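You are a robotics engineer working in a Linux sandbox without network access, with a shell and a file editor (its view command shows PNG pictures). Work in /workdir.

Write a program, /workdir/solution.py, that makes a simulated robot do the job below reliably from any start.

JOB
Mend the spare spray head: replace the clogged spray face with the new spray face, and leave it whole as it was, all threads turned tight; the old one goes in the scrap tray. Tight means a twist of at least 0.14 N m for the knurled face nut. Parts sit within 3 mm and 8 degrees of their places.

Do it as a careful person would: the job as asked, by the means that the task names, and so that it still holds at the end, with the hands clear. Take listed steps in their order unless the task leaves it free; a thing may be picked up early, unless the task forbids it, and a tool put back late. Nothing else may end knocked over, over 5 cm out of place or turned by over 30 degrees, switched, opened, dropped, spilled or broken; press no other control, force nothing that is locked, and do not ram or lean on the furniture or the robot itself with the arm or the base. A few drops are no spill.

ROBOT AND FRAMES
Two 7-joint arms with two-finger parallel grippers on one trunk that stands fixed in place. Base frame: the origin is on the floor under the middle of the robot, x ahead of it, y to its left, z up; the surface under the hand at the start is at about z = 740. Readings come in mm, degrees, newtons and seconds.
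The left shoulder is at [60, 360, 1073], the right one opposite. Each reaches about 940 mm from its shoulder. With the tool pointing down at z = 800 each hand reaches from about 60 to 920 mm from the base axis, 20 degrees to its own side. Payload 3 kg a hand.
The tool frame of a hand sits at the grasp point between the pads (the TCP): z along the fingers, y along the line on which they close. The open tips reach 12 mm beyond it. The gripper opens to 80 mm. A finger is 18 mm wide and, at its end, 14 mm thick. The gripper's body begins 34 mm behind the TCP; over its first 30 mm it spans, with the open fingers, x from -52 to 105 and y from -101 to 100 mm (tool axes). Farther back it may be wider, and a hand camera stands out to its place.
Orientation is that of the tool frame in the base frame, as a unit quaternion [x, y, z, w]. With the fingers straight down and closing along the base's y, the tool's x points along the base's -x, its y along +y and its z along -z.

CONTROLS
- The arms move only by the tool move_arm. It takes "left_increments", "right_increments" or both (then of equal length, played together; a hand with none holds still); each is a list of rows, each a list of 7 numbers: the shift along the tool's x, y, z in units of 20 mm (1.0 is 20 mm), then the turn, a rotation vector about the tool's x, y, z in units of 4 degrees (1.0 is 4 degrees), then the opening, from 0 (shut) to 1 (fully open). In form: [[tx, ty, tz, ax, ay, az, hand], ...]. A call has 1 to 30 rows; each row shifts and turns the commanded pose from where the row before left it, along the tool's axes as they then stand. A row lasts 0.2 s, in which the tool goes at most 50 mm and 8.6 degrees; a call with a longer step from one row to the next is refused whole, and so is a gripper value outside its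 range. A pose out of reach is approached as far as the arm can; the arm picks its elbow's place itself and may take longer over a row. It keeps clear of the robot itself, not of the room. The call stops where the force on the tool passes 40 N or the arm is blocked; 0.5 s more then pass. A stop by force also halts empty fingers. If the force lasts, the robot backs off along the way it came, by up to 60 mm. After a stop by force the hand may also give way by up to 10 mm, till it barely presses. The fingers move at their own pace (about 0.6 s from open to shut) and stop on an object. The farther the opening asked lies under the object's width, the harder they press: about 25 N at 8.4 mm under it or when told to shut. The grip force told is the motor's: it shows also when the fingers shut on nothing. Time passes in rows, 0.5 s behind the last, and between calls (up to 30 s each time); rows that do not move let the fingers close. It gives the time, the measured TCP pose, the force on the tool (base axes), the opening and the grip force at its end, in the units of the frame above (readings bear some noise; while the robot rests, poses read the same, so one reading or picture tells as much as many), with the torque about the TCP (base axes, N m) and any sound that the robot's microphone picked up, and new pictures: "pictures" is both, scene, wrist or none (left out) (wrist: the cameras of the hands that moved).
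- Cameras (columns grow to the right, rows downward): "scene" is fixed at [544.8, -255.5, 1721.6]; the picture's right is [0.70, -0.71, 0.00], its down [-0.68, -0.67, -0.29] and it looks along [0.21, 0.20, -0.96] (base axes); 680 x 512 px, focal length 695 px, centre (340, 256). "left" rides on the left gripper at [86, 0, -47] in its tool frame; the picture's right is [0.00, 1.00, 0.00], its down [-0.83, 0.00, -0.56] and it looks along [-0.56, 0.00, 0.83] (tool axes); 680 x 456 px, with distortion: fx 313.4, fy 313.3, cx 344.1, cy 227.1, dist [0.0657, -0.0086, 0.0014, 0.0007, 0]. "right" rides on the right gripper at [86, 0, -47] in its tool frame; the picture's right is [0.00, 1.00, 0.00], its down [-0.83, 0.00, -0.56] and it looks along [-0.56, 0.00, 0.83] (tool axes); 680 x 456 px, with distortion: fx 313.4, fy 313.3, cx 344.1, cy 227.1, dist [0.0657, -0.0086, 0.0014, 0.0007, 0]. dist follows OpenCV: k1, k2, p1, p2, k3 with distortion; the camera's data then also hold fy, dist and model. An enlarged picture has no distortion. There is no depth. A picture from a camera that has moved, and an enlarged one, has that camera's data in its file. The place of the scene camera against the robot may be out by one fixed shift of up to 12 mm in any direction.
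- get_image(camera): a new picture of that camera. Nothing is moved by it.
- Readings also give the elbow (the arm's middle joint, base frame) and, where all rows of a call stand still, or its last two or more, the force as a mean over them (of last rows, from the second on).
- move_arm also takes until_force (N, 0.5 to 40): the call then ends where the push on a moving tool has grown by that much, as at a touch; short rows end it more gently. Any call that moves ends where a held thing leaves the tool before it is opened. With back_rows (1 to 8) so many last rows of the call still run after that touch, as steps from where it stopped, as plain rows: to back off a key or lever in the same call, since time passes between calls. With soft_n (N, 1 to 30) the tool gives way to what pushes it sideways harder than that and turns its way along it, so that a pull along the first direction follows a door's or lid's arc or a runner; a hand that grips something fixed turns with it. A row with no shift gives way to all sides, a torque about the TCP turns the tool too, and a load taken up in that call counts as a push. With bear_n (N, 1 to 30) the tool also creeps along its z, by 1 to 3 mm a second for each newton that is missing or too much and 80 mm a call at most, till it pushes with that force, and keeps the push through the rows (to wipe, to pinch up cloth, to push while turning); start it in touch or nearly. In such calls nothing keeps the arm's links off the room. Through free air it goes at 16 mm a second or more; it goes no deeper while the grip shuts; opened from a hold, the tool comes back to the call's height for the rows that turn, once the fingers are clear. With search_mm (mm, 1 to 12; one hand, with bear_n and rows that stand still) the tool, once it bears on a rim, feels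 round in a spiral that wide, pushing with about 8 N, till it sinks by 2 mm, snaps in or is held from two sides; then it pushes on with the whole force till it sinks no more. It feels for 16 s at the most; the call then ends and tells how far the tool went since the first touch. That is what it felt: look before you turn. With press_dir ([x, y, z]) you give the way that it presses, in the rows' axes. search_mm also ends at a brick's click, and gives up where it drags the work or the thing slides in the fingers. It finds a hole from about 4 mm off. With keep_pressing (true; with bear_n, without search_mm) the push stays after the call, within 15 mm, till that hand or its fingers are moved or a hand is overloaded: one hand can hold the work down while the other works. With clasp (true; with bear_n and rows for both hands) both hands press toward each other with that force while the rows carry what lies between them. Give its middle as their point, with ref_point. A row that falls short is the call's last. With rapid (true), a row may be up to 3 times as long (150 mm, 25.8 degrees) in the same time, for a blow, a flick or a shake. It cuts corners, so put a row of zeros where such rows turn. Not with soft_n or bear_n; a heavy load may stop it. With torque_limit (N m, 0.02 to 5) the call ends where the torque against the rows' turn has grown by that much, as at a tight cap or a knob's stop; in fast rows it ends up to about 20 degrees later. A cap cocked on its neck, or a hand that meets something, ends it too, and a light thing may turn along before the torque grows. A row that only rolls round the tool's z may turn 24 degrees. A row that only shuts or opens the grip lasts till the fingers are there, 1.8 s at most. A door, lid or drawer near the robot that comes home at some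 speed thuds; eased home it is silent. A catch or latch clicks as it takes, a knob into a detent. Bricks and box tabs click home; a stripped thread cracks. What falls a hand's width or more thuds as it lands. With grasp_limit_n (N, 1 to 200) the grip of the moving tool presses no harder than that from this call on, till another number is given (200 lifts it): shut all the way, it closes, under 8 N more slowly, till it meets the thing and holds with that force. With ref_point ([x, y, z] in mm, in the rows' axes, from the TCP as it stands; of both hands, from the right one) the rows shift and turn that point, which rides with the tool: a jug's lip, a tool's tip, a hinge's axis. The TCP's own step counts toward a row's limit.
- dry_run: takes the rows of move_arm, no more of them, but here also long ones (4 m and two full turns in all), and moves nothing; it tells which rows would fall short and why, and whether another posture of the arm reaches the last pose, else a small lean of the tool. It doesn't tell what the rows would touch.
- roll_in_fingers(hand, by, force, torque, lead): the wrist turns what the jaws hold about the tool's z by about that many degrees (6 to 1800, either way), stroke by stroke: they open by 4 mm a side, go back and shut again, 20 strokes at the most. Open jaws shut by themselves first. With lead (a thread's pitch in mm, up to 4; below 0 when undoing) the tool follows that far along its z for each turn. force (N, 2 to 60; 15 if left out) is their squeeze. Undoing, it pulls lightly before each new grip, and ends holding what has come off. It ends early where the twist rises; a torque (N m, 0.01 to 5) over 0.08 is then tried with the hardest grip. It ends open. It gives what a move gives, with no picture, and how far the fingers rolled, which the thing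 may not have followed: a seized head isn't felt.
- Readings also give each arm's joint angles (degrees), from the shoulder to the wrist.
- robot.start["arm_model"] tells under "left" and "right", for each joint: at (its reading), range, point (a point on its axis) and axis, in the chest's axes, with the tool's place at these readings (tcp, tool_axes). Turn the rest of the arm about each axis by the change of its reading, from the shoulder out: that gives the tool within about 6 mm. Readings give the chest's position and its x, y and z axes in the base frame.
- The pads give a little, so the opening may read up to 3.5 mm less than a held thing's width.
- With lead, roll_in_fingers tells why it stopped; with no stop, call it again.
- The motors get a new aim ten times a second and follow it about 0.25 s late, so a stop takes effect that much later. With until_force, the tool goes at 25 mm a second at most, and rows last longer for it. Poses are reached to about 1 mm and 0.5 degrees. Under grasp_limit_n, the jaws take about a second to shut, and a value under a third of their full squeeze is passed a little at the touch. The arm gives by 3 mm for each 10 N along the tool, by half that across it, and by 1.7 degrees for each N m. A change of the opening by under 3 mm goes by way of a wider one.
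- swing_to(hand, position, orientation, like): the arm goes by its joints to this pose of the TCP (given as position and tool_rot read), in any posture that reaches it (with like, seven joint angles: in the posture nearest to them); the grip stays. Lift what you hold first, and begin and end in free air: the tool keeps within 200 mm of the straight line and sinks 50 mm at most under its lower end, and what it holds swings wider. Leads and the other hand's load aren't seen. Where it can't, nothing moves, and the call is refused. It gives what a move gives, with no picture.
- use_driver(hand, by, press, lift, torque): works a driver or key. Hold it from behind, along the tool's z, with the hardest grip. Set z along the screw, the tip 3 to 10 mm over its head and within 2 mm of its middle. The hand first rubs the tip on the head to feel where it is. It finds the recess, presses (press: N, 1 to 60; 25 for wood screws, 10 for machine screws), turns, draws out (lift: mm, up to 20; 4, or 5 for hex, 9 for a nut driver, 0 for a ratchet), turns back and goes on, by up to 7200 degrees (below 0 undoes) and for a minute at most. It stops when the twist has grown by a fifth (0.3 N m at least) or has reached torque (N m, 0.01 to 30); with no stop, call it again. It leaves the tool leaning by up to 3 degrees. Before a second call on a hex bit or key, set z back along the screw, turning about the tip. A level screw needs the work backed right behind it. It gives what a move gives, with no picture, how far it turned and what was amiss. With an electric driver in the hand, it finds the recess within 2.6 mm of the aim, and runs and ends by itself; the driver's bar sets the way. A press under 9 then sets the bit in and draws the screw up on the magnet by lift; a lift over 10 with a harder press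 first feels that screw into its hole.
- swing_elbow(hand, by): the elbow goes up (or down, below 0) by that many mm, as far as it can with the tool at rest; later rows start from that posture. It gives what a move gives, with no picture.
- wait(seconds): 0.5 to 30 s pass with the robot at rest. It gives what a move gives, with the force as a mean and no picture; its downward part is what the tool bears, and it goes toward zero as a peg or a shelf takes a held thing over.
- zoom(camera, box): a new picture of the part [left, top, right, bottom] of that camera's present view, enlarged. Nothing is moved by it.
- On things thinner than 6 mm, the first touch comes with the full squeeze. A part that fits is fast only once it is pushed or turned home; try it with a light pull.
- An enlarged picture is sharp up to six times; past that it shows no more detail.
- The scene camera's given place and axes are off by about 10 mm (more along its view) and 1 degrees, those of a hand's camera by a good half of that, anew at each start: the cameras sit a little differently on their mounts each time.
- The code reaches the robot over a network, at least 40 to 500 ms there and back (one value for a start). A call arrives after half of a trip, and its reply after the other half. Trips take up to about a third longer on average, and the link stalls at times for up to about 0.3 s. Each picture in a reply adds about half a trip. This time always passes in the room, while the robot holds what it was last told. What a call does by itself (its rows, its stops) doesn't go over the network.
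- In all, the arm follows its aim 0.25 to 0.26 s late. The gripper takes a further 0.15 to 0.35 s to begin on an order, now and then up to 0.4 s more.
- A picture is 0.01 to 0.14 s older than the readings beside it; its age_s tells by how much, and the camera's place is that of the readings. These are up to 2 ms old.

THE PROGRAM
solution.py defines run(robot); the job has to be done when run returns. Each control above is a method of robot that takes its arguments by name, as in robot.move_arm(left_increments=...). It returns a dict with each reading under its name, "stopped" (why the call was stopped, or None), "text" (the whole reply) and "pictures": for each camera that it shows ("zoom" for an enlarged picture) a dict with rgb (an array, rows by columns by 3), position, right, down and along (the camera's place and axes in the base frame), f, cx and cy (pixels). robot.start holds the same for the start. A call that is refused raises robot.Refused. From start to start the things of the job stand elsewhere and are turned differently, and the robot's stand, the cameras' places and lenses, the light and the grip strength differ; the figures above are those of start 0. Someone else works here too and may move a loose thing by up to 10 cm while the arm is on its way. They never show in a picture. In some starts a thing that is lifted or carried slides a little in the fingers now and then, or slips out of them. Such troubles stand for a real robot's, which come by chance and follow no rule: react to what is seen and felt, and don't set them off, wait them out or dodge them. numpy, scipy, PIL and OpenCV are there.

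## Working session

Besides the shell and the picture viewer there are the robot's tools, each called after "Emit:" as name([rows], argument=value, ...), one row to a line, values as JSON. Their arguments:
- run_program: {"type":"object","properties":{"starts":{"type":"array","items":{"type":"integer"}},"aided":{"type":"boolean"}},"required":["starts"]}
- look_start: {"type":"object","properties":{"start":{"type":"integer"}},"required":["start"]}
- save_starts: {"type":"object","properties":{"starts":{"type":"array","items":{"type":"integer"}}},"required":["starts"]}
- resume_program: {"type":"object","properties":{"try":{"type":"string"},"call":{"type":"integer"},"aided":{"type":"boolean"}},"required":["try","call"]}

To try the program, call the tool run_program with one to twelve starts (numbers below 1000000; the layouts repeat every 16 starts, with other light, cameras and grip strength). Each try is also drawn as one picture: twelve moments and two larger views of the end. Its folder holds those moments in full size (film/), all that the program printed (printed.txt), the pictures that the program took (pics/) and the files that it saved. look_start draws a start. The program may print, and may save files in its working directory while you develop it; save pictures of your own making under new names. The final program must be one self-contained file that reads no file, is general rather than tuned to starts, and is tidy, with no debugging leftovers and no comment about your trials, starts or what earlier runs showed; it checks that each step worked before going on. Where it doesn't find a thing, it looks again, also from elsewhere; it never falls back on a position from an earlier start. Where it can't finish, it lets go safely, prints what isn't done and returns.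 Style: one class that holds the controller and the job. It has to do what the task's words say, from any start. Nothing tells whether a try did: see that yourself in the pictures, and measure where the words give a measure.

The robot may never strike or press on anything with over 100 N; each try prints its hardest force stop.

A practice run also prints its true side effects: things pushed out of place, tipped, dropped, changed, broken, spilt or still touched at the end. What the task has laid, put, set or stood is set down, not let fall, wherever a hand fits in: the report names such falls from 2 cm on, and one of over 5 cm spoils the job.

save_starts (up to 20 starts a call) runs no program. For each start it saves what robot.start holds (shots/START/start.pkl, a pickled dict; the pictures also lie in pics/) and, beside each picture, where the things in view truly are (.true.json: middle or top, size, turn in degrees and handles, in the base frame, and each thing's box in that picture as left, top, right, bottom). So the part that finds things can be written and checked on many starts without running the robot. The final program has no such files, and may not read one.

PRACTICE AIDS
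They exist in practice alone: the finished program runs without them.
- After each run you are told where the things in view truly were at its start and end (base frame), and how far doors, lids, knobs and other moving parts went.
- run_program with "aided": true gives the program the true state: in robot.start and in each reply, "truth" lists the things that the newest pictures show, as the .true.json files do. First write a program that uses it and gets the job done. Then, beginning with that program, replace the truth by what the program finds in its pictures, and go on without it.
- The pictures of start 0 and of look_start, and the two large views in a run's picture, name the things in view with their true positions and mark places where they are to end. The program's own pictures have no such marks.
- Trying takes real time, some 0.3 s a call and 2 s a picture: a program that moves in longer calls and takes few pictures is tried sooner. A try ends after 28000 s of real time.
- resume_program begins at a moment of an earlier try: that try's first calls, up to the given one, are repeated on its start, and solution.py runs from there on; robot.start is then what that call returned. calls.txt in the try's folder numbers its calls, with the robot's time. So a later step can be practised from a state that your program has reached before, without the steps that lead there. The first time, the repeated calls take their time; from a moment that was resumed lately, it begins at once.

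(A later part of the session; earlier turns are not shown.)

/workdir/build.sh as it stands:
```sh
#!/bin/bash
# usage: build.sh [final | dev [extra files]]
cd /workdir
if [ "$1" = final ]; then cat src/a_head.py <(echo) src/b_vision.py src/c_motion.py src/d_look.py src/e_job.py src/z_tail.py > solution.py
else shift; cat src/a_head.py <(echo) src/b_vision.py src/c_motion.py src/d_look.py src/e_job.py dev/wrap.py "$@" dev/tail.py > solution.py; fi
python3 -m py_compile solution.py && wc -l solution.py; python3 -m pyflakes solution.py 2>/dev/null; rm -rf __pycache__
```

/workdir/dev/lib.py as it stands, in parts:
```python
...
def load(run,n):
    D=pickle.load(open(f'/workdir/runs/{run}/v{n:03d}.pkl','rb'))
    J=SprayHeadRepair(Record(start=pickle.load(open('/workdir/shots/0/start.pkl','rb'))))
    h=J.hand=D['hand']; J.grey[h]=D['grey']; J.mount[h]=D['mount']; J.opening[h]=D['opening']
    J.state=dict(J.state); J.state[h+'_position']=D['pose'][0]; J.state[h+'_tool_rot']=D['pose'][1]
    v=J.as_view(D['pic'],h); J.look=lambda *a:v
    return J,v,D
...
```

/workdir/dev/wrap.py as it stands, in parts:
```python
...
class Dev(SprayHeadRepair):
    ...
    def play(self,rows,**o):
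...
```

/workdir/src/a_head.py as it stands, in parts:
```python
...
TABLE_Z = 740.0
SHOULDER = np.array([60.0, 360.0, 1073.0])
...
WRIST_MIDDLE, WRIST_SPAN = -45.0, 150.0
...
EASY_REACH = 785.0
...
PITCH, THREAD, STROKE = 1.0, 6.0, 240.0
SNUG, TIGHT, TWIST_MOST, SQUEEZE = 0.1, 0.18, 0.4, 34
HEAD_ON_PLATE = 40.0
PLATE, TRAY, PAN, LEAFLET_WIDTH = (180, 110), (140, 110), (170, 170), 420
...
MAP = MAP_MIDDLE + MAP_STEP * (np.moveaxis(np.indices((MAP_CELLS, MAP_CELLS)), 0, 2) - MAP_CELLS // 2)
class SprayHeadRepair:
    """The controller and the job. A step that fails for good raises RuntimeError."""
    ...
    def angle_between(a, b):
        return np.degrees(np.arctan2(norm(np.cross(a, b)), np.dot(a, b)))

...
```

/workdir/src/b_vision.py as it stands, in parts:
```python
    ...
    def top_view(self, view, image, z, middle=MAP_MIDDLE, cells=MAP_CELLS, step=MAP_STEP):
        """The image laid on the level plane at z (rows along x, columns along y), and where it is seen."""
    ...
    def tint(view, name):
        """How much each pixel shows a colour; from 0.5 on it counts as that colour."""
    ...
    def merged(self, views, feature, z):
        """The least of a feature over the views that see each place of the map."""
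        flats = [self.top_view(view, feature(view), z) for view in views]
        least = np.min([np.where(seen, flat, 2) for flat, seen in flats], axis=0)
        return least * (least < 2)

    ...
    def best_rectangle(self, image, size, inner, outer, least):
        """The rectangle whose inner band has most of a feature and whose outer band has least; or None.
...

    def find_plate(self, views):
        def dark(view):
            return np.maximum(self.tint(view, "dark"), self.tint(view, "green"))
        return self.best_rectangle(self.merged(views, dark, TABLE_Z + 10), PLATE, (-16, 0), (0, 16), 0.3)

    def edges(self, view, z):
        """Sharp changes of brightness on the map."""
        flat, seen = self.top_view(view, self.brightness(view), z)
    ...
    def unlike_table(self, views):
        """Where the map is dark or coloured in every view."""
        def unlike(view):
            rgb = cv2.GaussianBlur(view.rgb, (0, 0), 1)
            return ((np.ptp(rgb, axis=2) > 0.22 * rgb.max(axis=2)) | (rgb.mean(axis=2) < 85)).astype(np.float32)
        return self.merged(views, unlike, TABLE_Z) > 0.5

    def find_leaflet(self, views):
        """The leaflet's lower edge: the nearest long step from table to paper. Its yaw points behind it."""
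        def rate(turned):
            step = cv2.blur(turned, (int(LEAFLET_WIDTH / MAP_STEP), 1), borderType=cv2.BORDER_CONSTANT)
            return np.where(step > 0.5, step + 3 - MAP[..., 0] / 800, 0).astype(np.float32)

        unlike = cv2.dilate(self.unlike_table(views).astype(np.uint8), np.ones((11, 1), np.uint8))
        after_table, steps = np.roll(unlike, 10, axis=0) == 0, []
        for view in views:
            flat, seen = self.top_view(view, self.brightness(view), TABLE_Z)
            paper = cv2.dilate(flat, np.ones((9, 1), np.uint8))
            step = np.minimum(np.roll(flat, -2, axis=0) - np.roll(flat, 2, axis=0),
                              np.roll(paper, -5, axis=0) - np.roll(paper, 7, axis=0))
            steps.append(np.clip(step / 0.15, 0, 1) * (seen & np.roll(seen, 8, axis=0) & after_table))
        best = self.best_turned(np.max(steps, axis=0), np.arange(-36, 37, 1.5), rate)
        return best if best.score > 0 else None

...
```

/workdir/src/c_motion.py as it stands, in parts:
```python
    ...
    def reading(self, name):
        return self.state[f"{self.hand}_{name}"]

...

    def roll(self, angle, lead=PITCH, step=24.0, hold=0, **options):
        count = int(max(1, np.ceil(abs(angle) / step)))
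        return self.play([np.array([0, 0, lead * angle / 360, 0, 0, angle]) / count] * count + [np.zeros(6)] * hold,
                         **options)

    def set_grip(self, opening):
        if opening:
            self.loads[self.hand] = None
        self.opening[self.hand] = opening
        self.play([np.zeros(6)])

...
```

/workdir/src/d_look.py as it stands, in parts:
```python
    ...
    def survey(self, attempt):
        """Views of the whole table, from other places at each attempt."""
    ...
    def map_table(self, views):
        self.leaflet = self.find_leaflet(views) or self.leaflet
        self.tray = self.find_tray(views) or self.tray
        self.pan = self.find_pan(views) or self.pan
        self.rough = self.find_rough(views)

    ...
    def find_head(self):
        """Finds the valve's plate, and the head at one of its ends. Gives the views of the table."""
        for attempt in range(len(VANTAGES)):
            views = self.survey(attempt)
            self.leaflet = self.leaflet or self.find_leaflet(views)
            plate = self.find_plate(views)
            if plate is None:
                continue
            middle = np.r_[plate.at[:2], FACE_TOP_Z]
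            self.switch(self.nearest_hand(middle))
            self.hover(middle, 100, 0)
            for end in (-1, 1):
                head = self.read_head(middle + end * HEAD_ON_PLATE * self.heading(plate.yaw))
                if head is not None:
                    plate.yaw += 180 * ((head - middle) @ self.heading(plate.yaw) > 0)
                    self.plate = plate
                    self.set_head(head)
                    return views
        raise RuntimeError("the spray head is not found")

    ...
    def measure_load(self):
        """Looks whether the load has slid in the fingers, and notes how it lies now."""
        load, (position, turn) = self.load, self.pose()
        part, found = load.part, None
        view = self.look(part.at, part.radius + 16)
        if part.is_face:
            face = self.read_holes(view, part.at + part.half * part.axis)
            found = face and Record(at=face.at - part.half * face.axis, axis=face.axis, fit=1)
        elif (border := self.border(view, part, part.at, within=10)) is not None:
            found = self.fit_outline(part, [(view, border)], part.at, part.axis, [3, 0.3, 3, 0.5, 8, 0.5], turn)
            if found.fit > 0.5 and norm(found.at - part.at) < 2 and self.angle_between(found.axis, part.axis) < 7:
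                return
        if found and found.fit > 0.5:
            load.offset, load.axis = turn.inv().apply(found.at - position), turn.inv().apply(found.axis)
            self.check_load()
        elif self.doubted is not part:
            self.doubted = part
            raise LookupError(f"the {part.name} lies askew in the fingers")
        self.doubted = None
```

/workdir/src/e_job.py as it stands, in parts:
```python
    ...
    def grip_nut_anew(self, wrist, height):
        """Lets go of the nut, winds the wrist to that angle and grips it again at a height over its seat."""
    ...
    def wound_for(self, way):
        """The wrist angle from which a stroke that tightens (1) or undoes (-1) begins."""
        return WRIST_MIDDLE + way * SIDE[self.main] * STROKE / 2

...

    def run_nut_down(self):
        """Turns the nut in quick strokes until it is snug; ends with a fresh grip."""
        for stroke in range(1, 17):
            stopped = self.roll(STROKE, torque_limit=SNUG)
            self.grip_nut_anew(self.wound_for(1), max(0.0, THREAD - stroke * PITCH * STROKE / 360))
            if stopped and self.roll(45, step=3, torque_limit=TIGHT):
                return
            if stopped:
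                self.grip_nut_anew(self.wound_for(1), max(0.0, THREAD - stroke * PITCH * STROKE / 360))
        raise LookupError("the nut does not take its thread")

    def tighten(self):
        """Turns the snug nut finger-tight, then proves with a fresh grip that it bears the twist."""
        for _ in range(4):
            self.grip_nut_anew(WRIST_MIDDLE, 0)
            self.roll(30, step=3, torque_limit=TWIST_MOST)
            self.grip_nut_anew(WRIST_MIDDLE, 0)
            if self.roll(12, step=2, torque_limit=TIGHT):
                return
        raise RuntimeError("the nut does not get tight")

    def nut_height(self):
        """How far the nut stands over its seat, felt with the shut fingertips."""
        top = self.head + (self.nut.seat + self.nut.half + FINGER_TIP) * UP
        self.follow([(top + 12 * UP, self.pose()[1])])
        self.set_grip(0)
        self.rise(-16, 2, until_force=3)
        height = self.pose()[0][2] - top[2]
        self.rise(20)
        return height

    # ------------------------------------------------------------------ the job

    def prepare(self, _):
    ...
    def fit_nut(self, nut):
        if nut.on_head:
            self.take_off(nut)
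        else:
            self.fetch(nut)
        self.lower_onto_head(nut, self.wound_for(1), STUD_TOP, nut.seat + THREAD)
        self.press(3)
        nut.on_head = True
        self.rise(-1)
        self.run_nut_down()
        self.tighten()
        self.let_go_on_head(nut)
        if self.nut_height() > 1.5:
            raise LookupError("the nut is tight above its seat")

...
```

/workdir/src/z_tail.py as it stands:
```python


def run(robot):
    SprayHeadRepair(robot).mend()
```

View /tmp/a.png

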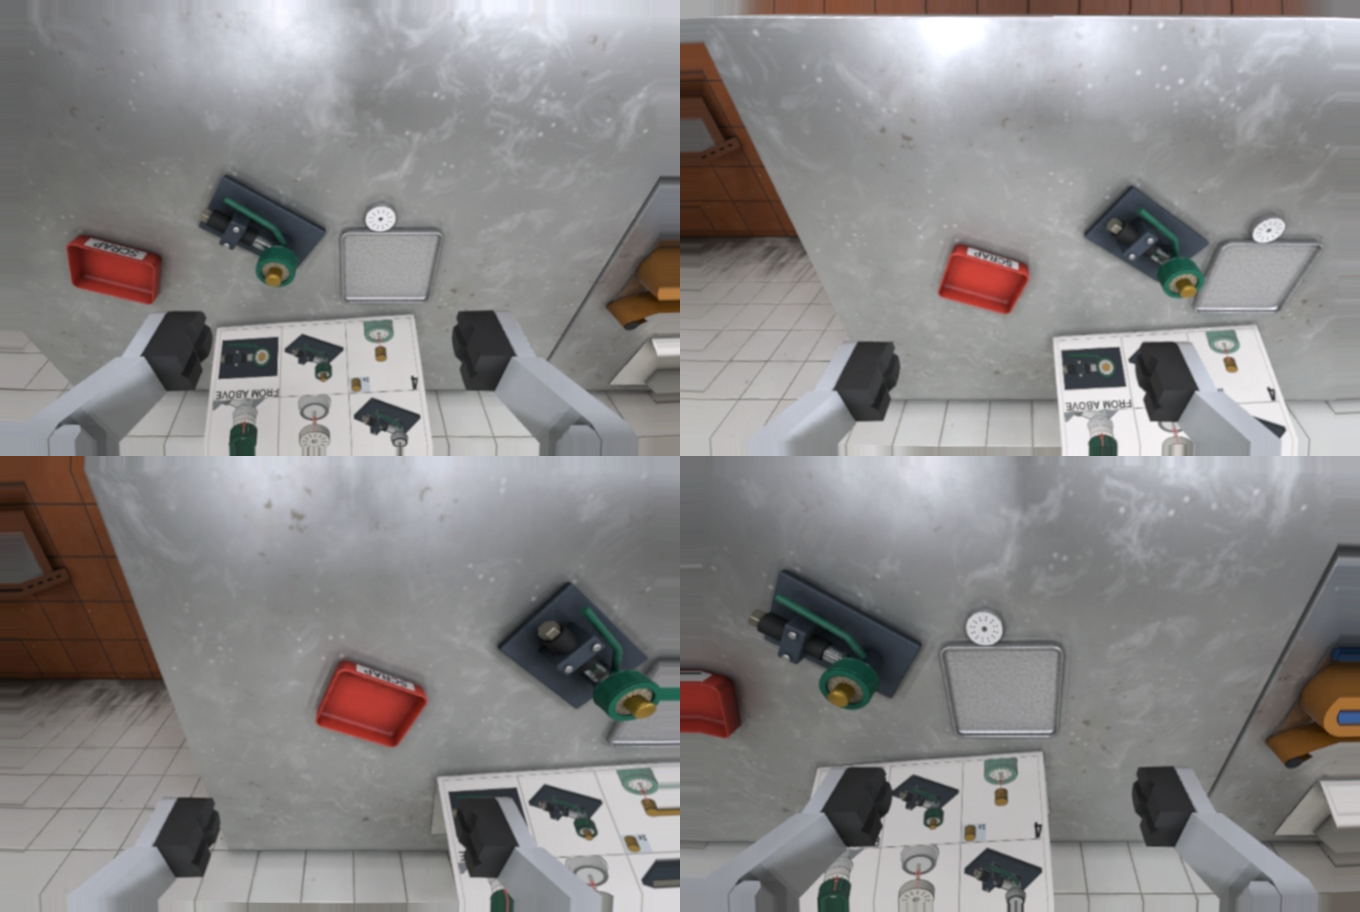

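```bash
cd /workdir && cat >> dev/lib.py <<'E'
def load_many(run,ns):
    J=None;V=[]
    for n in ns:
        j,v,D=load(run,n); J=J or j; J.grey[v.hand]=D['grey']; J.mount[v.hand]=D['mount']; V.append(v)
    return J,V,D
E
cat > /tmp/t.py <<'E'
exec(open('/workdir/dev/lib.py').read())
import os
for run in sorted(glob.glob('/workdir/runs/015_*')):
    run=os.path.basename(run)
    J,V,D=load_many(run,(1,2)); l=J.find_leaflet(V); print(run,l and (l.at,l.yaw,round(l.score,2)),end=' '); J.leaflet=l; p=J.find_plate(V); print(p and (p.at,p.yaw,round(p.score,2)), end=' ');J.leaflet=None; p=J.find_plate(V); print(p and (p.at,p.yaw,round(p.score,2)))
J,V,D=load_many('015_start18',(1,2))
ims=[np.clip(J.top_view(v,v.rgb,740)[0]*J.top_view(v,v.rgb,740)[1][...,None],0,255).astype(np.uint8) for v in V]
ims.append(np.dstack([J.unlike_table(V).astype(np.uint8)*255]*3))
Image.fromarray(np.hstack(ims)).save('/tmp/a.png')
E
python3 /tmp/t.py
```

```text
015_start16 (array([ 992.83, -141.38,  740.  ]), np.float64(-6.0), 2.71) (array([ 689.91, -106.42,  740.  ]), 102, 0.56) (array([ 689.91, -106.42,  740.  ]), 102, 0.56)
015_start18 (array([420.,  -6., 740.]), np.float64(0.0), 3.36) None (array([713.96,  29.42, 740.  ]), 54, 0.55)
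015_start19 (array([873.41, 175.16, 740.  ]), np.float64(-3.0), 2.92) (array([698.98,  19.67, 740.  ]), 69, 0.67) (array([698.98,  19.67, 740.  ]), 69, 0.67)
015_start20 (array([930.6, 146.7, 740. ]), np.float64(-6.0), 2.76) (array([751.32, 124.04, 740.  ]), 96, 0.57) (array([751.32, 124.04, 740.  ]), 96, 0.57)
015_start21 (array([926.4 ,  -3.77, 740.  ]), np.float64(-4.5), 2.84) (array([678.47,  20.89, 740.  ]), 99, 0.57) (array([678.47,  20.89, 740.  ]), 99, 0.57)
015_start23 (array([894.8 ,  78.96, 740.  ]), np.float64(-4.5), 2.85) (array([725.29,  64.65, 740.  ]), 57, 0.67) (array([725.29,  64.65, 740.  ]), 57, 0.67)
015_start25 (array([895.43, 105.39, 740.  ]), np.float64(-7.5), 2.9) (array([716.27, -36.54, 740.  ]), 114, 0.56) (array([716.27, -36.54, 740.  ]), 114, 0.56)
015_start26 (array([900.,  10., 740.]), np.float64(0.0), 2.82) (array([785.93,  95.96, 740.  ]), 102, 0.54) (array([785.93,  95.96, 740.  ]), 102, 0.54)
015_start27 (array([819.75,  29.64, 740.  ]), np.float64(-6.0), 2.98) (array([687.24,  44.91, 740.  ]), 96, 0.58) (array([687.24,  44.91, 740.  ]), 96, 0.58)
015_start29 (array([895.85, -84.37, 740.  ]), np.float64(-3.0), 2.88) (array([673.29, -78.25, 740.  ]), 129, 0.63) (array([673.29, -78.25, 740.  ]), 129, 0.63)
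015_start30 (array([935.71,  43.61, 740.  ]), np.float64(-7.5), 2.84) (array([649.36,   5.94, 740.  ]), 72, 0.56) (array([649.36,   5.94, 740.  ]), 72, 0.56)
015_start31 (array([834.98, 185.2 , 740.  ]), np.float64(7.5), 2.93) (array([591.36, 115.28, 740.  ]), 96, 0.62) (array([591.36, 115.28, 740.  ]), 96, 0.62)
```

View /tmp/a.png

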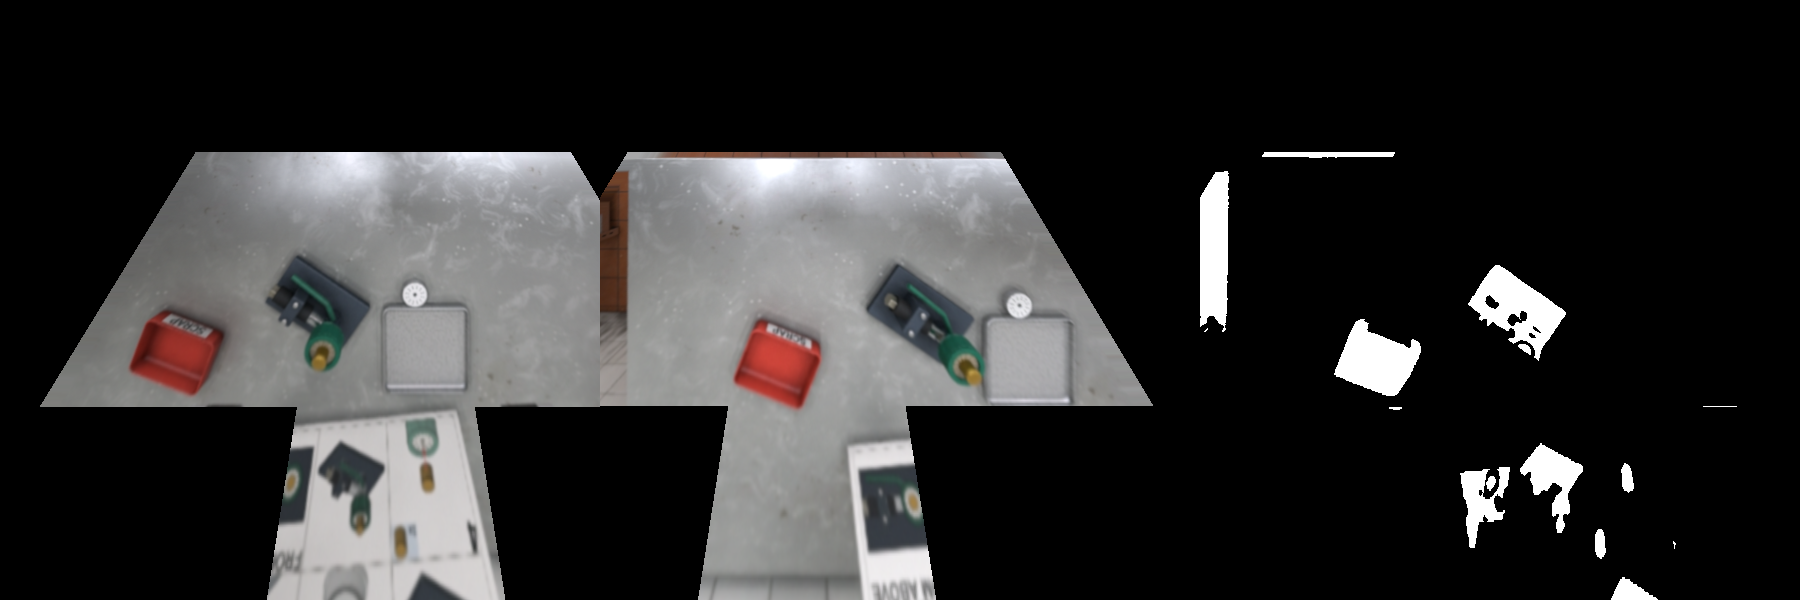

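```bash
cd /workdir && cat > /tmp/t.py <<'E'
exec(open('/workdir/dev/lib.py').read())
import os,re
for run in sorted(glob.glob('/workdir/runs/01*')):
    run=os.path.basename(run)
    txt=open(f'/workdir/runs/{run}/printed.txt').read()
    pairs=[tuple(map(int,re.findall(r'view (\d+)',b))) for b in re.findall(r'> survey.*?< survey',txt,re.S)]
    for pr in pairs:
        try: J,V,D=load_many(run,pr)
        except Exception as e: continue
        p=J.find_plate(V)
        m=J.merged(V,lambda view:np.maximum(J.tint(view,"dark"),J.tint(view,"green")),750)
        m[norm(MAP-p.at[:2],axis=2)<115]=0
        q=J.best_rectangle(m,PLATE,(-16,0),(0,16),-1)
        print(run,pr,p.at[:2].round(),round(p.score,2),'next',q.at[:2].round(),round(q.score,2))
E
python3 /tmp/t.py
```

```text
010_start0 (1, 2) [ 689. -101.] 0.54 next [1095. -263.] 0.44
010_start0 (9, 10) [ 687. -101.] 0.55 next [1095. -263.] 0.44
010_start0 (17, 18) [ 689. -101.] 0.54 next [1095. -263.] 0.43
010_start0 (25, 26) [686. -99.] 0.55 next [1095. -265.] 0.41
010_start0 (33, 34) [ 687. -101.] 0.54 next [1095. -263.] 0.41
010_start0 (41, 42) [ 689. -103.] 0.55 next [1095. -263.] 0.44
010_start0 (49, 50) [ 689. -103.] 0.56 next [1093. -263.] 0.44
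010_start0 (57, 58) [ 689. -101.] 0.54 next [1095. -265.] 0.42
010_start1 (1, 2) [608. -85.] 0.5 next [1008. -264.] 0.4
010_start12 (1, 2) [798. -95.] 0.44 next [1044. -121.] 0.41
010_start5 (1, 2) [684.  22.] 0.6 next [1028. -120.] 0.39
011_start2 (1, 2) [714.  39.] 0.58 next [1122.  -14.] 0.36
012_start2 (1, 2) [715.  38.] 0.58 next [1122.  -14.] 0.36
013_start12 (1, 2) [798. -95.] 0.44 next [1044. -121.] 0.41
013_start6 (1, 2) [650.  11.] 0.62 next [956. -15.] 0.46
013_start6 (34, 35) [648.  12.] 0.55 next [948. -18.] 0.42
014_start12 (1, 2) [798. -95.] 0.44 next [1044. -121.] 0.41
014_start12 (44, 45) [791. -91.] 0.46 next [1050. -118.] 0.38
014_start8 (1, 2) [1222.  164.] 0.5 next [ 945. -129.] 0.49
014_start8 (45, 46) [637. -39.] 0.56 next [1194.  154.] 0.46
015_start16 (1, 2) [ 690. -106.] 0.56 next [1101. -275.] 0.41
015_start18 (1, 2) [714.  29.] 0.55 next [1110.  -18.] 0.35
015_start18 (3, 4) [717.  30.] 0.57 next [1322.  240.] 0.3
015_start18 (5, 6) [710.  30.] 0.48 next [1078.  -26.] 0.34
015_start19 (1, 2) [699.  20.] 0.67 next [949.  88.] 0.38
015_start20 (1, 2) [751. 124.] 0.57 next [1046.   38.] 0.4
015_start21 (1, 2) [678.  21.] 0.57 next [1039. -125.] 0.4
015_start21 (19, 20) [679.  17.] 0.56 next [1027. -128.] 0.4
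015_start23 (1, 2) [725.  65.] 0.67 next [974. -30.] 0.41
015_start25 (1, 2) [716. -37.] 0.56 next [968.   2.] 0.39
015_start26 (1, 2) [786.  96.] 0.54 next [1017. -100.] 0.41
015_start27 (1, 2) [687.  45.] 0.58 next [1196.  124.] 0.56
015_start29 (1, 2) [673. -78.] 0.63 next [1020. -220.] 0.43
015_start30 (1, 2) [649.   6.] 0.56 next [1047.  -83.] 0.44
015_start31 (1, 2) [591. 115.] 0.62 next [1200.  342.] 0.33
```

```bash
cd /workdir && cat > /tmp/t.py <<'E'
exec(open('/workdir/dev/lib.py').read())
import os,re
T={}
for s in range(16):
    for f in glob.glob(f'/workdir/shots/{s}/pics/*.true.json'):
        d=json.load(open(f)); d=d if isinstance(d,list) else d.get('things',d)
        for t in d:
            if 'centre' in t: T.setdefault(s,{})[t['name']]=t
for run in sorted(glob.glob('/workdir/runs/01[3-5]*')):
    run=os.path.basename(run); s=int(run.split('start')[1])%16
    txt=open(f'/workdir/runs/{run}/printed.txt').read()
    m=re.search(r'< map_table None leaf\{score=(\S+) yaw=(\S+) at=(\[.*?\])',txt)
    if not m: continue
    L=T[s].get('spray head leaflet'); 
    if not L: print(run,'no truth'); continue
    h=SprayHeadRepair.heading; yaw=L['yaw']+90; at=np.array(eval(m.group(3)))
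    d=at-np.array(L['centre'])
    rel=lambda n:(lambda e:(round(e@h(yaw)),round(e@h(yaw+90))))(np.array(T[s][n]['centre'])-L['centre'])
    print(run,'yaw',m.group(2),yaw,'behind',round(d@h(yaw)),'aside',round(d@h(yaw+90)),'tray',rel('scrap tray'),'face',rel('new spray face'),L.get('size'))
E
python3 /tmp/t.py
```

```text
013_start12 no truth
013_start6 no truth
014_start12 no truth
014_start8 no truth
015_start16 no truth
015_start19 no truth
015_start20 no truth
015_start21 no truth
015_start23 no truth
015_start25 no truth
015_start26 no truth
015_start27 yaw -4.50 -5.0 behind -93 aside 9 tray (-205, -177) face (-382, 247) [420.0, 193.0, 265.0]
015_start29 no truth
015_start30 no truth
015_start31 no truth
```

```bash
cd /workdir && cat > /tmp/t.py <<'E'
exec(open('/workdir/dev/lib.py').read())
import os,re
for run in sorted(glob.glob('/workdir/runs/01[3-5]*')):
    T={}
    for f in sorted(glob.glob(run+'/v*.pkl'))[::-1]:
        T.update(pickle.load(open(f,'rb'))['truth'])
    run=os.path.basename(run)
    txt=open(f'/workdir/runs/{run}/printed.txt').read()
    m=re.search(r'< map_table None leaf\{score=(\S+) yaw=(\S+) at=(\[.*?\])',txt)
    if not m: continue
    L=T.get('spray head leaflet'); 
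    if not L: print(run,'no truth'); continue
    h=SprayHeadRepair.heading; yaw=L['yaw']+90; at=np.array(eval(m.group(3)))
    d=at-np.array(L['centre'])
    rel=lambda n:n in T and (lambda e:(round(e@h(yaw))+95,round(e@h(yaw+90))))(np.array(T[n]['centre'])-L['centre'])
    print(run,'yaw',m.group(2),yaw,'behind',round(d@h(yaw))+95,'aside',round(d@h(yaw+90)),'tray',rel('scrap tray'),'face',rel('new spray face'),'head',rel('bumper ring'),'pan',rel('spare parts pan'))
E
python3 /tmp/t.py
```

```text
013_start12 yaw -4.50 -3.0 behind 5 aside 2 tray (-101, -334) face (-267, 139) head (-122, -60) pan (-133, 141)
013_start6 yaw -13.50 -12.0 behind 5 aside 0 tray (-78, -285) face (-92, -61) head (-213, -74) pan (-206, 130)
014_start12 yaw -3.00 -3.0 behind 2 aside 0 tray (-101, -334) face (-267, 139) head (-122, -60) pan (-133, 141)
014_start8 yaw 3.00 4.0 behind -1 aside 1 tray (-123, -268) face (-234, 194) head (-215, -2) pan (-118, 194)
015_start16 yaw -6.00 -6.0 behind 3 aside -3 tray (-133, -199) face (-150, 90) head (-295, 34) pan (-196, 261)
015_start19 yaw -3.00 -2.0 behind 0 aside -1 tray (-93, -381) face (-96, 108) head (-161, -123) pan (-133, 72)
015_start20 yaw -7.50 -6.0 behind 4 aside -36 tray (-113, -272) face (-284, 61) head (-175, -36) pan (-178, 149)
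015_start21 yaw -6.00 -6.0 behind 3 aside 3 tray (-112, -204) face (-78, -20) head (-250, 38) pan (-180, 240)
015_start23 yaw -6.00 -4.0 behind 3 aside 5 tray (-80, -257) face (-145, 272) head (-147, 21) pan (-152, 222)
015_start25 yaw -7.50 -7.0 behind 2 aside 1 tray (-86, -398) face (-253, -19) head (-175, -125) pan (-145, 85)
015_start26 yaw 0.00 1.0 behind 4 aside 1 tray (-145, -146) face (-247, 80) head (-120, 123) pan (-142, 287)
015_start27 yaw -4.50 -5.0 behind 2 aside 9 tray (-110, -177) face (-287, 247) head (-132, 60) pan (-175, 271)
015_start29 yaw -3.00 -3.0 behind -1 aside -1 tray (-125, -247) face (-191, 217) head (-247, 23) pan (-144, 226)
015_start30 yaw -9.00 -8.0 behind 4 aside 2 tray (-119, -274) face (-165, 182) head (-260, -45) pan (-198, 171)
015_start31 yaw 9.00 9.0 behind 4 aside 3 tray (-179, -253) face (-91, -10) head (-240, 29) pan (-156, 215)
```

```bash
cd /workdir && cat > /tmp/t.py <<'E'
import glob,re,numpy as np
for run in sorted(glob.glob('/workdir/runs/015*')):
    txt=open(run+'/printed.txt').read()
    for b in re.findall(r'> measure_load.*?(?:< measure_load[^\n]*|Trying again[^\n]*)',txt,re.S):
        v=re.search(r'view (\d+)',b).group(1)
        g=re.search(r'> fit_outline (\w+).*?\]\] (\[.*?\]) (\[.*?\])',b); f=re.search(r'< fit_outline \{at=(\[.*?\]) axis=(\[.*?\]) fit=(\S+)',b); t=re.search(r'true (\w+).*?(\[.*?\])y\S+t(\d+)',b)
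        if g and f and t:
            G,F,T=(np.array(eval(x)) for x in (g.group(2),f.group(1),t.group(2)))
            print(run[-7:],v,g.group(1),'true-guess',(T-G).round(1),'tilt',t.group(3),' fit-guess',(F-G).round(1),round(np.linalg.norm(F-G),1),f.group(2),f.group(3))
        else: print(run[-7:],v,re.sub(r'\s+',' ',b)[-135:])
E
python3 /tmp/t.py
```

```text
start16 22  22 < measure_load None offset [-0.7, -0.1, 7.2][-0.01, 0.0, -1.0] at [685.3, -66.1, 884.7] true new spray[685, -66, 885]y-113t0 cpu0.1
start16 26 bumper true-guess [-0.2  0.3  0.3] tilt 0  fit-guess [ 1.   0.1 -0.3] 1.0 [0.04, 0.02, 1.0] 0.94
start16 29 knurled true-guess [-0.8  0.2 -0.3] tilt 0  fit-guess [ 2.2 -0.4  3.1] 3.8 [0.1, 0.03, 0.99] 0.74
start16 34 knurled true-guess [ 0.1  0.1 -0.1] tilt 0  fit-guess [ 0.6 -0.5  0.7] 1.0 [0.03, 0.01, 1.0] 0.68
start19 24 view 24 < measure_load None offset [-0.1, -0.0, 8.3][-0.0, 0.0, -1.0] at [720.2, 52.1, 882.0] true new spray[720, 52, 882]y177t0 cpu0.1
start19 28 bumper true-guess [-0.5  0.   0. ] tilt 0  fit-guess [ 0.7 -0.5 -0.5] 1.0 [0.02, -0.01, 1.0] 0.93
start19 31 knurled true-guess [-0.6 -0.8  0.1] tilt 1  fit-guess [-0.1 -0.5 -0.6] 0.8 [0.05, 0.08, 1.0] 1.00
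start20 23 w 23 < measure_load None offset [-0.6, -0.0, 7.0][-0.0, -0.0, -1.0] at [737.7, 163.2, 881.7] true new spray[738, 163, 881]y-31t0 cpu0.1
start20 27 bumper true-guess [ 1.  -0.4 -0.3] tilt 0  fit-guess [ 0.2 -0.1  0.8] 0.8 [-0.01, -0.0, 1.0] 0.97
start20 30 knurled true-guess [ 0.   0.5 -0.2] tilt 0  fit-guess [ 0.  -0.3  0.3] 0.4 [0.04, 0.07, 1.0] 0.86
start21 28 w 28 < measure_load None offset [-0.3, -0.5, 8.4][-0.01, -0.0, -1.0] at [674.4, 54.7, 881.8] true new spray[674, 55, 882]y-156t0 cpu0.1
start21 38 bumper true-guess [0.8 0.2 0.2] tilt 0  fit-guess [ 1.  -0.4 -0.7] 1.3 [0.04, -0.02, 1.0] 0.76
start21 41 knurled true-guess [ 0.5  0.  -0.6] tilt 0  fit-guess [ 0.1  0.3 -0.2] 0.4 [0.06, 0.07, 1.0] 0.90
start23 22  view 22 < measure_load None offset [0.3, 0.3, 8.6][0.01, -0.0, -1.0] at [745.9, 97.7, 884.3] true new spray[746, 98, 884]y-96t0 cpu0.1
start23 26 bumper true-guess [-0.2 -0.5  0.3] tilt 0  fit-guess [-0.3 -0.2  0.8] 0.9 [-0.0, -0.0, 1.0] 0.94
start23 29 knurled true-guess [-0.4 -0.2 -0.1] tilt 0  fit-guess [-0.5 -0.3  0.3] 0.7 [0.04, 0.06, 1.0] 0.84
start25 39 view 39 < measure_load None offset [1.2, 1.2, 6.9][-0.01, 0.01, -1.0] at [695.1, -5.1, 883.6] true new spray[696, -6, 883]y-12t0 cpu0.1
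start25 43 bumper true-guess [ 0.7  0.7 -0.2] tilt 0  fit-guess [-0.3  0.5  0.5] 0.8 [0.02, 0.01, 1.0] 0.79
start25 55 knurled true-guess [ 0.4  0.5 -1.2] tilt 0  fit-guess [ 0.6  0.4 -0.7] 1.0 [0.0, -0.0, 1.0] 0.81
start26 21 iew 21 < measure_load None offset [-0.1, -0.1, 7.1][-0.0, 0.0, -1.0] at [781.0, 135.0, 883.0] true new spray[781, 135, 883]y-8t0 cpu0.1
start26 25 bumper true-guess [ 0.5  0.6 -0.2] tilt 0  fit-guess [-1.2  0.6  2.3] 2.7 [-0.02, 0.02, 1.0] 0.93
start26 30 bumper true-guess [-0.3 -0.7 -0.6] tilt 0  fit-guess [-0.5 -0.1  0.7] 0.9 [0.01, -0.0, 1.0] 0.97
start26 33 knurled true-guess [ 0.6  0.3 -0.3] tilt 0  fit-guess [-0.4 -0.3  0.4] 0.6 [0.05, 0.08, 1.0] 0.89
start27 21 iew 21 < measure_load None offset [-0.4, -0.1, 7.4][-0.01, 0.0, -1.0] at [680.1, 85.2, 880.5] true new spray[680, 86, 881]y-26t0 cpu0.1
start27 25 bumper true-guess [0.  0.1 0.2] tilt 0  fit-guess [ 0.4 -0.2 -0.4] 0.6 [0.04, -0.01, 1.0] 0.77
start27 28 knurled true-guess [-0.4  0.5 -1.2] tilt 0  fit-guess [-0.1  0.  -1.2] 1.2 [0.07, 0.09, 0.99] 0.88
start29 22 w 22 < measure_load None offset [-1.1, -0.5, 7.4][-0.0, -0.01, -1.0] at [641.4, -47.9, 882.8] true new spray[642, -47, 883]y17t1 cpu0.1
start29 26 bumper true-guess [0.1 0.7 0. ] tilt 0  fit-guess [-1.  -0.8  1.6] 2.0 [-0.01, -0.01, 1.0] 0.94
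start29 32 knurled true-guess [-0.1 -0.3  0. ] tilt 0  fit-guess [-0.2 -0.3  0.2] 0.4 [-0.08, -0.02, 1.0] 0.92
start30 22 d view 22 < measure_load None offset [-0.8, 0.7, 7.3][0.0, 0.0, -1.0] at [664.1, 43.6, 882.8] true new spray[664, 44, 882]y100t0 cpu0.1
start30 26 bumper true-guess [ 0.2 -0.3  0.7] tilt 0  fit-guess [-1.2  0.5  2.6] 2.9 [-0.02, 0.01, 1.0] 0.92
start30 31 bumper true-guess [-0.1 -0.2 -0.3] tilt 1  fit-guess [-0.7  0.4  1.2] 1.4 [-0.02, 0.0, 1.0] 0.92
start30 34 knurled true-guess [ 0.   0.1 -0.1] tilt 0  fit-guess [-0.4 -0.3  0.6] 0.8 [0.06, 0.06, 1.0] 0.80
start31 20 view 20 < measure_load None offset [-1.0, 0.2, 7.7][0.0, -0.0, -1.0] at [584.0, 153.8, 882.7] true new spray[584, 153, 882]y63t0 cpu0.1
start31 24 bumper true-guess [-0.2  0.5  0.2] tilt 0  fit-guess [-0.7  0.7  1.7] 2.0 [0.01, -0.0, 1.0] 0.91
start31 27 knurled true-guess [-0.1 -0.9  0.5] tilt 1  fit-guess [-0.9 -1.1  0.8] 1.6 [0.05, 0.06, 1.0] 0.99
```

```bash
cd /workdir && python3 - <<'E'
p='src/e_job.py'; s=open(p).read()
a=s.index("    def run_nut_down"); b=s.index("    def nut_height")
s=s[:a]+'''    def tighten(self):
        """Turns the snug nut on in small steps until it is firm or the pads have slid over its knurl.
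        Tells whether it bore the twist that makes it tight."""
        twists, borne = [], 0.0
        while borne < FIRM and len(twists) < 26:
            self.roll(3)
            twists.append(self.reading("torque")[2])
            borne = max(borne, sum(twists[-3:]) / 3)
        return borne > TIGHT

    def screw_on(self):
        """Runs the nut down in quick strokes, and tightens it from where it resists."""
        for stroke in range(1, 17):
            height = max(0.0, THREAD - stroke * PITCH * STROKE / 360)
            if self.roll(STROKE, torque_limit=SNUG):
                self.grip_nut_anew(WRIST_MIDDLE, height)
                if self.tighten():
                    return
            self.grip_nut_anew(self.wound_for(1), height)
        raise LookupError("the nut does not get tight")

'''+s[b:]
s=s.replace("""        self.run_nut_down()
        self.tighten()
""","""        self.screw_on()
""")
s=s.replace("""    def roll(self, angle, lead=PITCH, step=24.0, hold=0, **options):""","XX")
open(p,'w').write(s)
p='src/c_motion.py'; s=open(p).read()
a=s.index("    def roll("); b=s.index("    def set_grip")
s=s[:a]+'''    def roll(self, angle, lead=PITCH, **options):
        count = int(max(1, np.ceil(abs(angle) / 24)))
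        return self.play([np.array([0, 0, lead * angle / 360, 0, 0, angle]) / count] * count, **options)

'''+s[b:]
open(p,'w').write(s)
p='src/a_head.py'; s=open(p).read()
s=s.replace("SNUG, TIGHT, TWIST_MOST, SQUEEZE = 0.1, 0.18, 0.4, 34","SNUG, TIGHT, FIRM, SQUEEZE = 0.1, 0.16, 0.21, 34")
open(p,'w').write(s)
p='src/b_vision.py'; s=open(p).read()
s=s.replace("""    def find_plate(self, views):
        def dark(view):
            return np.maximum(self.tint(view, "dark"), self.tint(view, "green"))
        return self.best_rectangle(self.merged(views, dark, TABLE_Z + 10), PLATE, (-16, 0), (0, 16), 0.3)
""","""    def find_plate(self, views):
        \"\"\"The valve's dark plate, within the arms' reach.\"\"\"
        def dark(view):
            return np.maximum(self.tint(view, "dark"), self.tint(view, "green"))
        in_reach = norm(abs(MAP) - SHOULDER[:2], axis=2) < EASY_REACH + 130
        return self.best_rectangle(self.merged(views, dark, TABLE_Z + 10) * in_reach, PLATE, (-16, 0), (0, 16), 0.3)
""")
s=s.replace("""    def find_leaflet(self, views):
        \"\"\"The leaflet's lower edge: the nearest long step from table to paper. Its yaw points behind it.\"\"\"
""","""    def find_leaflet(self, views, plate):
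        \"\"\"The leaflet's lower edge: the nearest long step from table to paper beyond the valve's plate.
        Its yaw points behind it.\"\"\"
""")
s=s.replace("""        after_table, steps = np.roll(unlike, 10, axis=0) == 0, []
""","""        after_table, steps = (np.roll(unlike, 10, axis=0) == 0) & (MAP[..., 0] > plate.at[0]), []
""")
open(p,'w').write(s)
p='src/d_look.py'; s=open(p).read()
s=s.replace("self.leaflet = self.find_leaflet(views) or self.leaflet","self.leaflet = self.find_leaflet(views, self.plate) or self.leaflet")
s=s.replace("""            self.leaflet = self.leaflet or self.find_leaflet(views)
            plate = self.find_plate(views)
            if plate is None:
                continue
""","""            plate = self.find_plate(views)
            if plate is None:
                continue
            self.leaflet = self.find_leaflet(views, plate) or self.leaflet
""")
s=s.replace("norm(found.at - part.at) < 2 and self.angle_between(found.axis, part.axis) < 7","norm(found.at - part.at) < 4 and self.angle_between(found.axis, part.axis) < 9")
open(p,'w').write(s)
p='dev/wrap.py'; s=open(p).read()
s=s.replace("run_nut_down","screw_on")
open(p,'w').write(s)
E
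grep -n "step=\|hold=" src/e_job.py
cat > /tmp/t.py <<'E'
exec(open('/workdir/dev/lib.py').read())
import os,re
for run in sorted(glob.glob('/workdir/runs/01*')):
    run=os.path.basename(run)
    txt=open(f'/workdir/runs/{run}/printed.txt').read()
    pairs=[tuple(map(int,re.findall(r'view (\d+)',b))) for b in re.findall(r'> survey.*?< survey',txt,re.S)]
    for pr in pairs[:3]:
        try: J,V,D=load_many(run,pr)
        except Exception as e: continue
        p=J.find_plate(V)
        m=J.merged(V,lambda view:np.maximum(J.tint(view,"dark"),J.tint(view,"green")),750)*(norm(abs(MAP) - SHOULDER[:2], axis=2) < EASY_REACH + 130)
        m[norm(MAP-p.at[:2],axis=2)<115]=0
        q=J.best_rectangle(m,PLATE,(-16,0),(0,16),-1); l=J.find_leaflet(V,p)
        print(run,pr,p.at[:2].round(),round(p.score,2),'next',q.at[:2].round(),round(q.score,2),'leaf',l and (l.at[:2].round(),l.yaw))
E
python3 /tmp/t.py
```

```text
201:        self.rise(3.5, 2, hold=3)
010_start0 (1, 2) [ 689. -101.] 0.54 next [810. 544.] 0.18 leaf (array([ 987., -131.]), np.float64(-7.5))
010_start0 (9, 10) [ 687. -101.] 0.55 next [810. 544.] 0.23 leaf (array([ 987., -131.]), np.float64(-7.5))
010_start0 (17, 18) [ 689. -101.] 0.54 next [812. 544.] 0.2 leaf (array([ 987., -133.]), np.float64(-7.5))
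010_start1 (1, 2) [608. -85.] 0.5 next [ 911. -243.] 0.29 leaf (array([ 870., -145.]), np.float64(6.0))
010_start12 (1, 2) [798. -95.] 0.44 next [810. 544.] 0.3 leaf (array([930.,  -2.]), np.float64(-3.0))
010_start5 (1, 2) [684.  22.] 0.6 next [ 750. -510.] 0.16 leaf (array([930.,   6.]), np.float64(-9.0))
011_start2 (1, 2) [714.  39.] 0.58 next [ 766. -510.] 0.15 leaf (array([958., 141.]), np.float64(4.5))
012_start2 (1, 2) [715.  38.] 0.58 next [ 766. -510.] 0.15 leaf (array([958., 141.]), np.float64(4.5))
013_start12 (1, 2) [798. -95.] 0.44 next [810. 544.] 0.31 leaf (array([930.,  -2.]), np.float64(-3.0))
013_start6 (1, 2) [650.  11.] 0.62 next [834. -74.] 0.19 leaf (array([882.,  82.]), np.float64(-13.5))
013_start6 (34, 35) [648.  12.] 0.55 next [947. -25.] 0.23 leaf (array([884.,  79.]), np.float64(-13.5))
014_start12 (1, 2) [798. -95.] 0.44 next [808. 544.] 0.3 leaf (array([930.,  -2.]), np.float64(-3.0))
014_start12 (44, 45) [791. -91.] 0.46 next [822. 544.] 0.22 leaf (array([934.,   2.]), np.float64(-3.0))
014_start8 (1, 2) [642. -37.] 0.48 next [939. -82.] 0.26 leaf (array([831.,  16.]), np.float64(4.5))
014_start8 (45, 46) [637. -39.] 0.56 next [876. -92.] 0.28 leaf (array([837.,  13.]), np.float64(4.5))
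015_start16 (1, 2) [ 690. -106.] 0.56 next [808. 544.] 0.24 leaf (array([ 993., -141.]), np.float64(-6.0))
015_start18 (1, 2) [714.  29.] 0.55 next [ 804. -546.] 0.13 leaf (array([926., 199.]), np.float64(6.0))
015_start18 (3, 4) [717.  30.] 0.57 next [ 818. -510.] 0.14 leaf (array([942., 108.]), np.float64(6.0))
015_start18 (5, 6) [710.  30.] 0.48 next [ 737. -553.] 0.13 leaf (array([942.,  27.]), np.float64(6.0))
015_start19 (1, 2) [699.  20.] 0.67 next [894. 155.] 0.27 leaf (array([873., 175.]), np.float64(-3.0))
015_start20 (1, 2) [751. 124.] 0.57 next [ 746. -510.] 0.35 leaf (array([931., 147.]), np.float64(-6.0))
015_start21 (1, 2) [678.  21.] 0.57 next [ 494. -492.] 0.18 leaf (array([926.,  -4.]), np.float64(-4.5))
015_start21 (19, 20) [679.  17.] 0.56 next [ 742. -510.] 0.18 leaf (array([923.,  -5.]), np.float64(-6.0))
015_start23 (1, 2) [725.  65.] 0.67 next [ 784. -546.] 0.27 leaf (array([895.,  79.]), np.float64(-4.5))
015_start25 (1, 2) [716. -37.] 0.56 next [ 664. -543.] 0.1 leaf (array([895., 105.]), np.float64(-7.5))
015_start26 (1, 2) [786.  96.] 0.54 next [ 776. -546.] 0.28 leaf (array([900.,  10.]), np.float64(0.0))
015_start27 (1, 2) [687.  45.] 0.58 next [ 888. -138.] 0.38 leaf (array([820.,  30.]), np.float64(-6.0))
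015_start29 (1, 2) [673. -78.] 0.63 next [ 905. -210.] 0.28 leaf (array([896., -84.]), np.float64(-3.0))
015_start30 (1, 2) [649.   6.] 0.56 next [ 744. -510.] 0.11 leaf (array([936.,  44.]), np.float64(-7.5))
015_start31 (1, 2) [591. 115.] 0.62 next [888. 136.] 0.28 leaf (array([835., 185.]), np.float64(7.5))
```

```bash
cd /workdir && ./build.sh dev && cat > dev/sum.sh <<'E'
#!/bin/bash
# summary of the runs with a prefix
for d in runs/$1_*; do echo "== $d $(grep -o ' t[0-9]* n' $d/printed.txt | tail -1)"; grep -E "Trying|Stopped|MOVED|While|Traceback|Error|thud|crack" $d/printed.txt | sed 's/.*heard: \([a-z]*\).*/heard \1/' | cut -c1-130
sed -n '/> tighten/,/< tighten/p' $d/printed.txt | grep -o "Tz[-0-9.]*\|< tighten [A-Za-z]*" | sed 's/Tz//' | tr '\n' ' '; sed -n '/> tighten/,/< tighten/p' $d/printed.txt | grep -o " g[0-9.]*" | tail -1 | tr '\n' ' ';  sed -n '/> tighten/,/< tighten/p' $d/printed.txt | grep -o "\]y[-0-9]*" | sed -n '1p;$p' | tr '\n' ' '; grep -o "< nut_height [-0-9.]*" $d/printed.txt; done
E
chmod +x dev/sum.sh
```

```text
1444 solution.py
```

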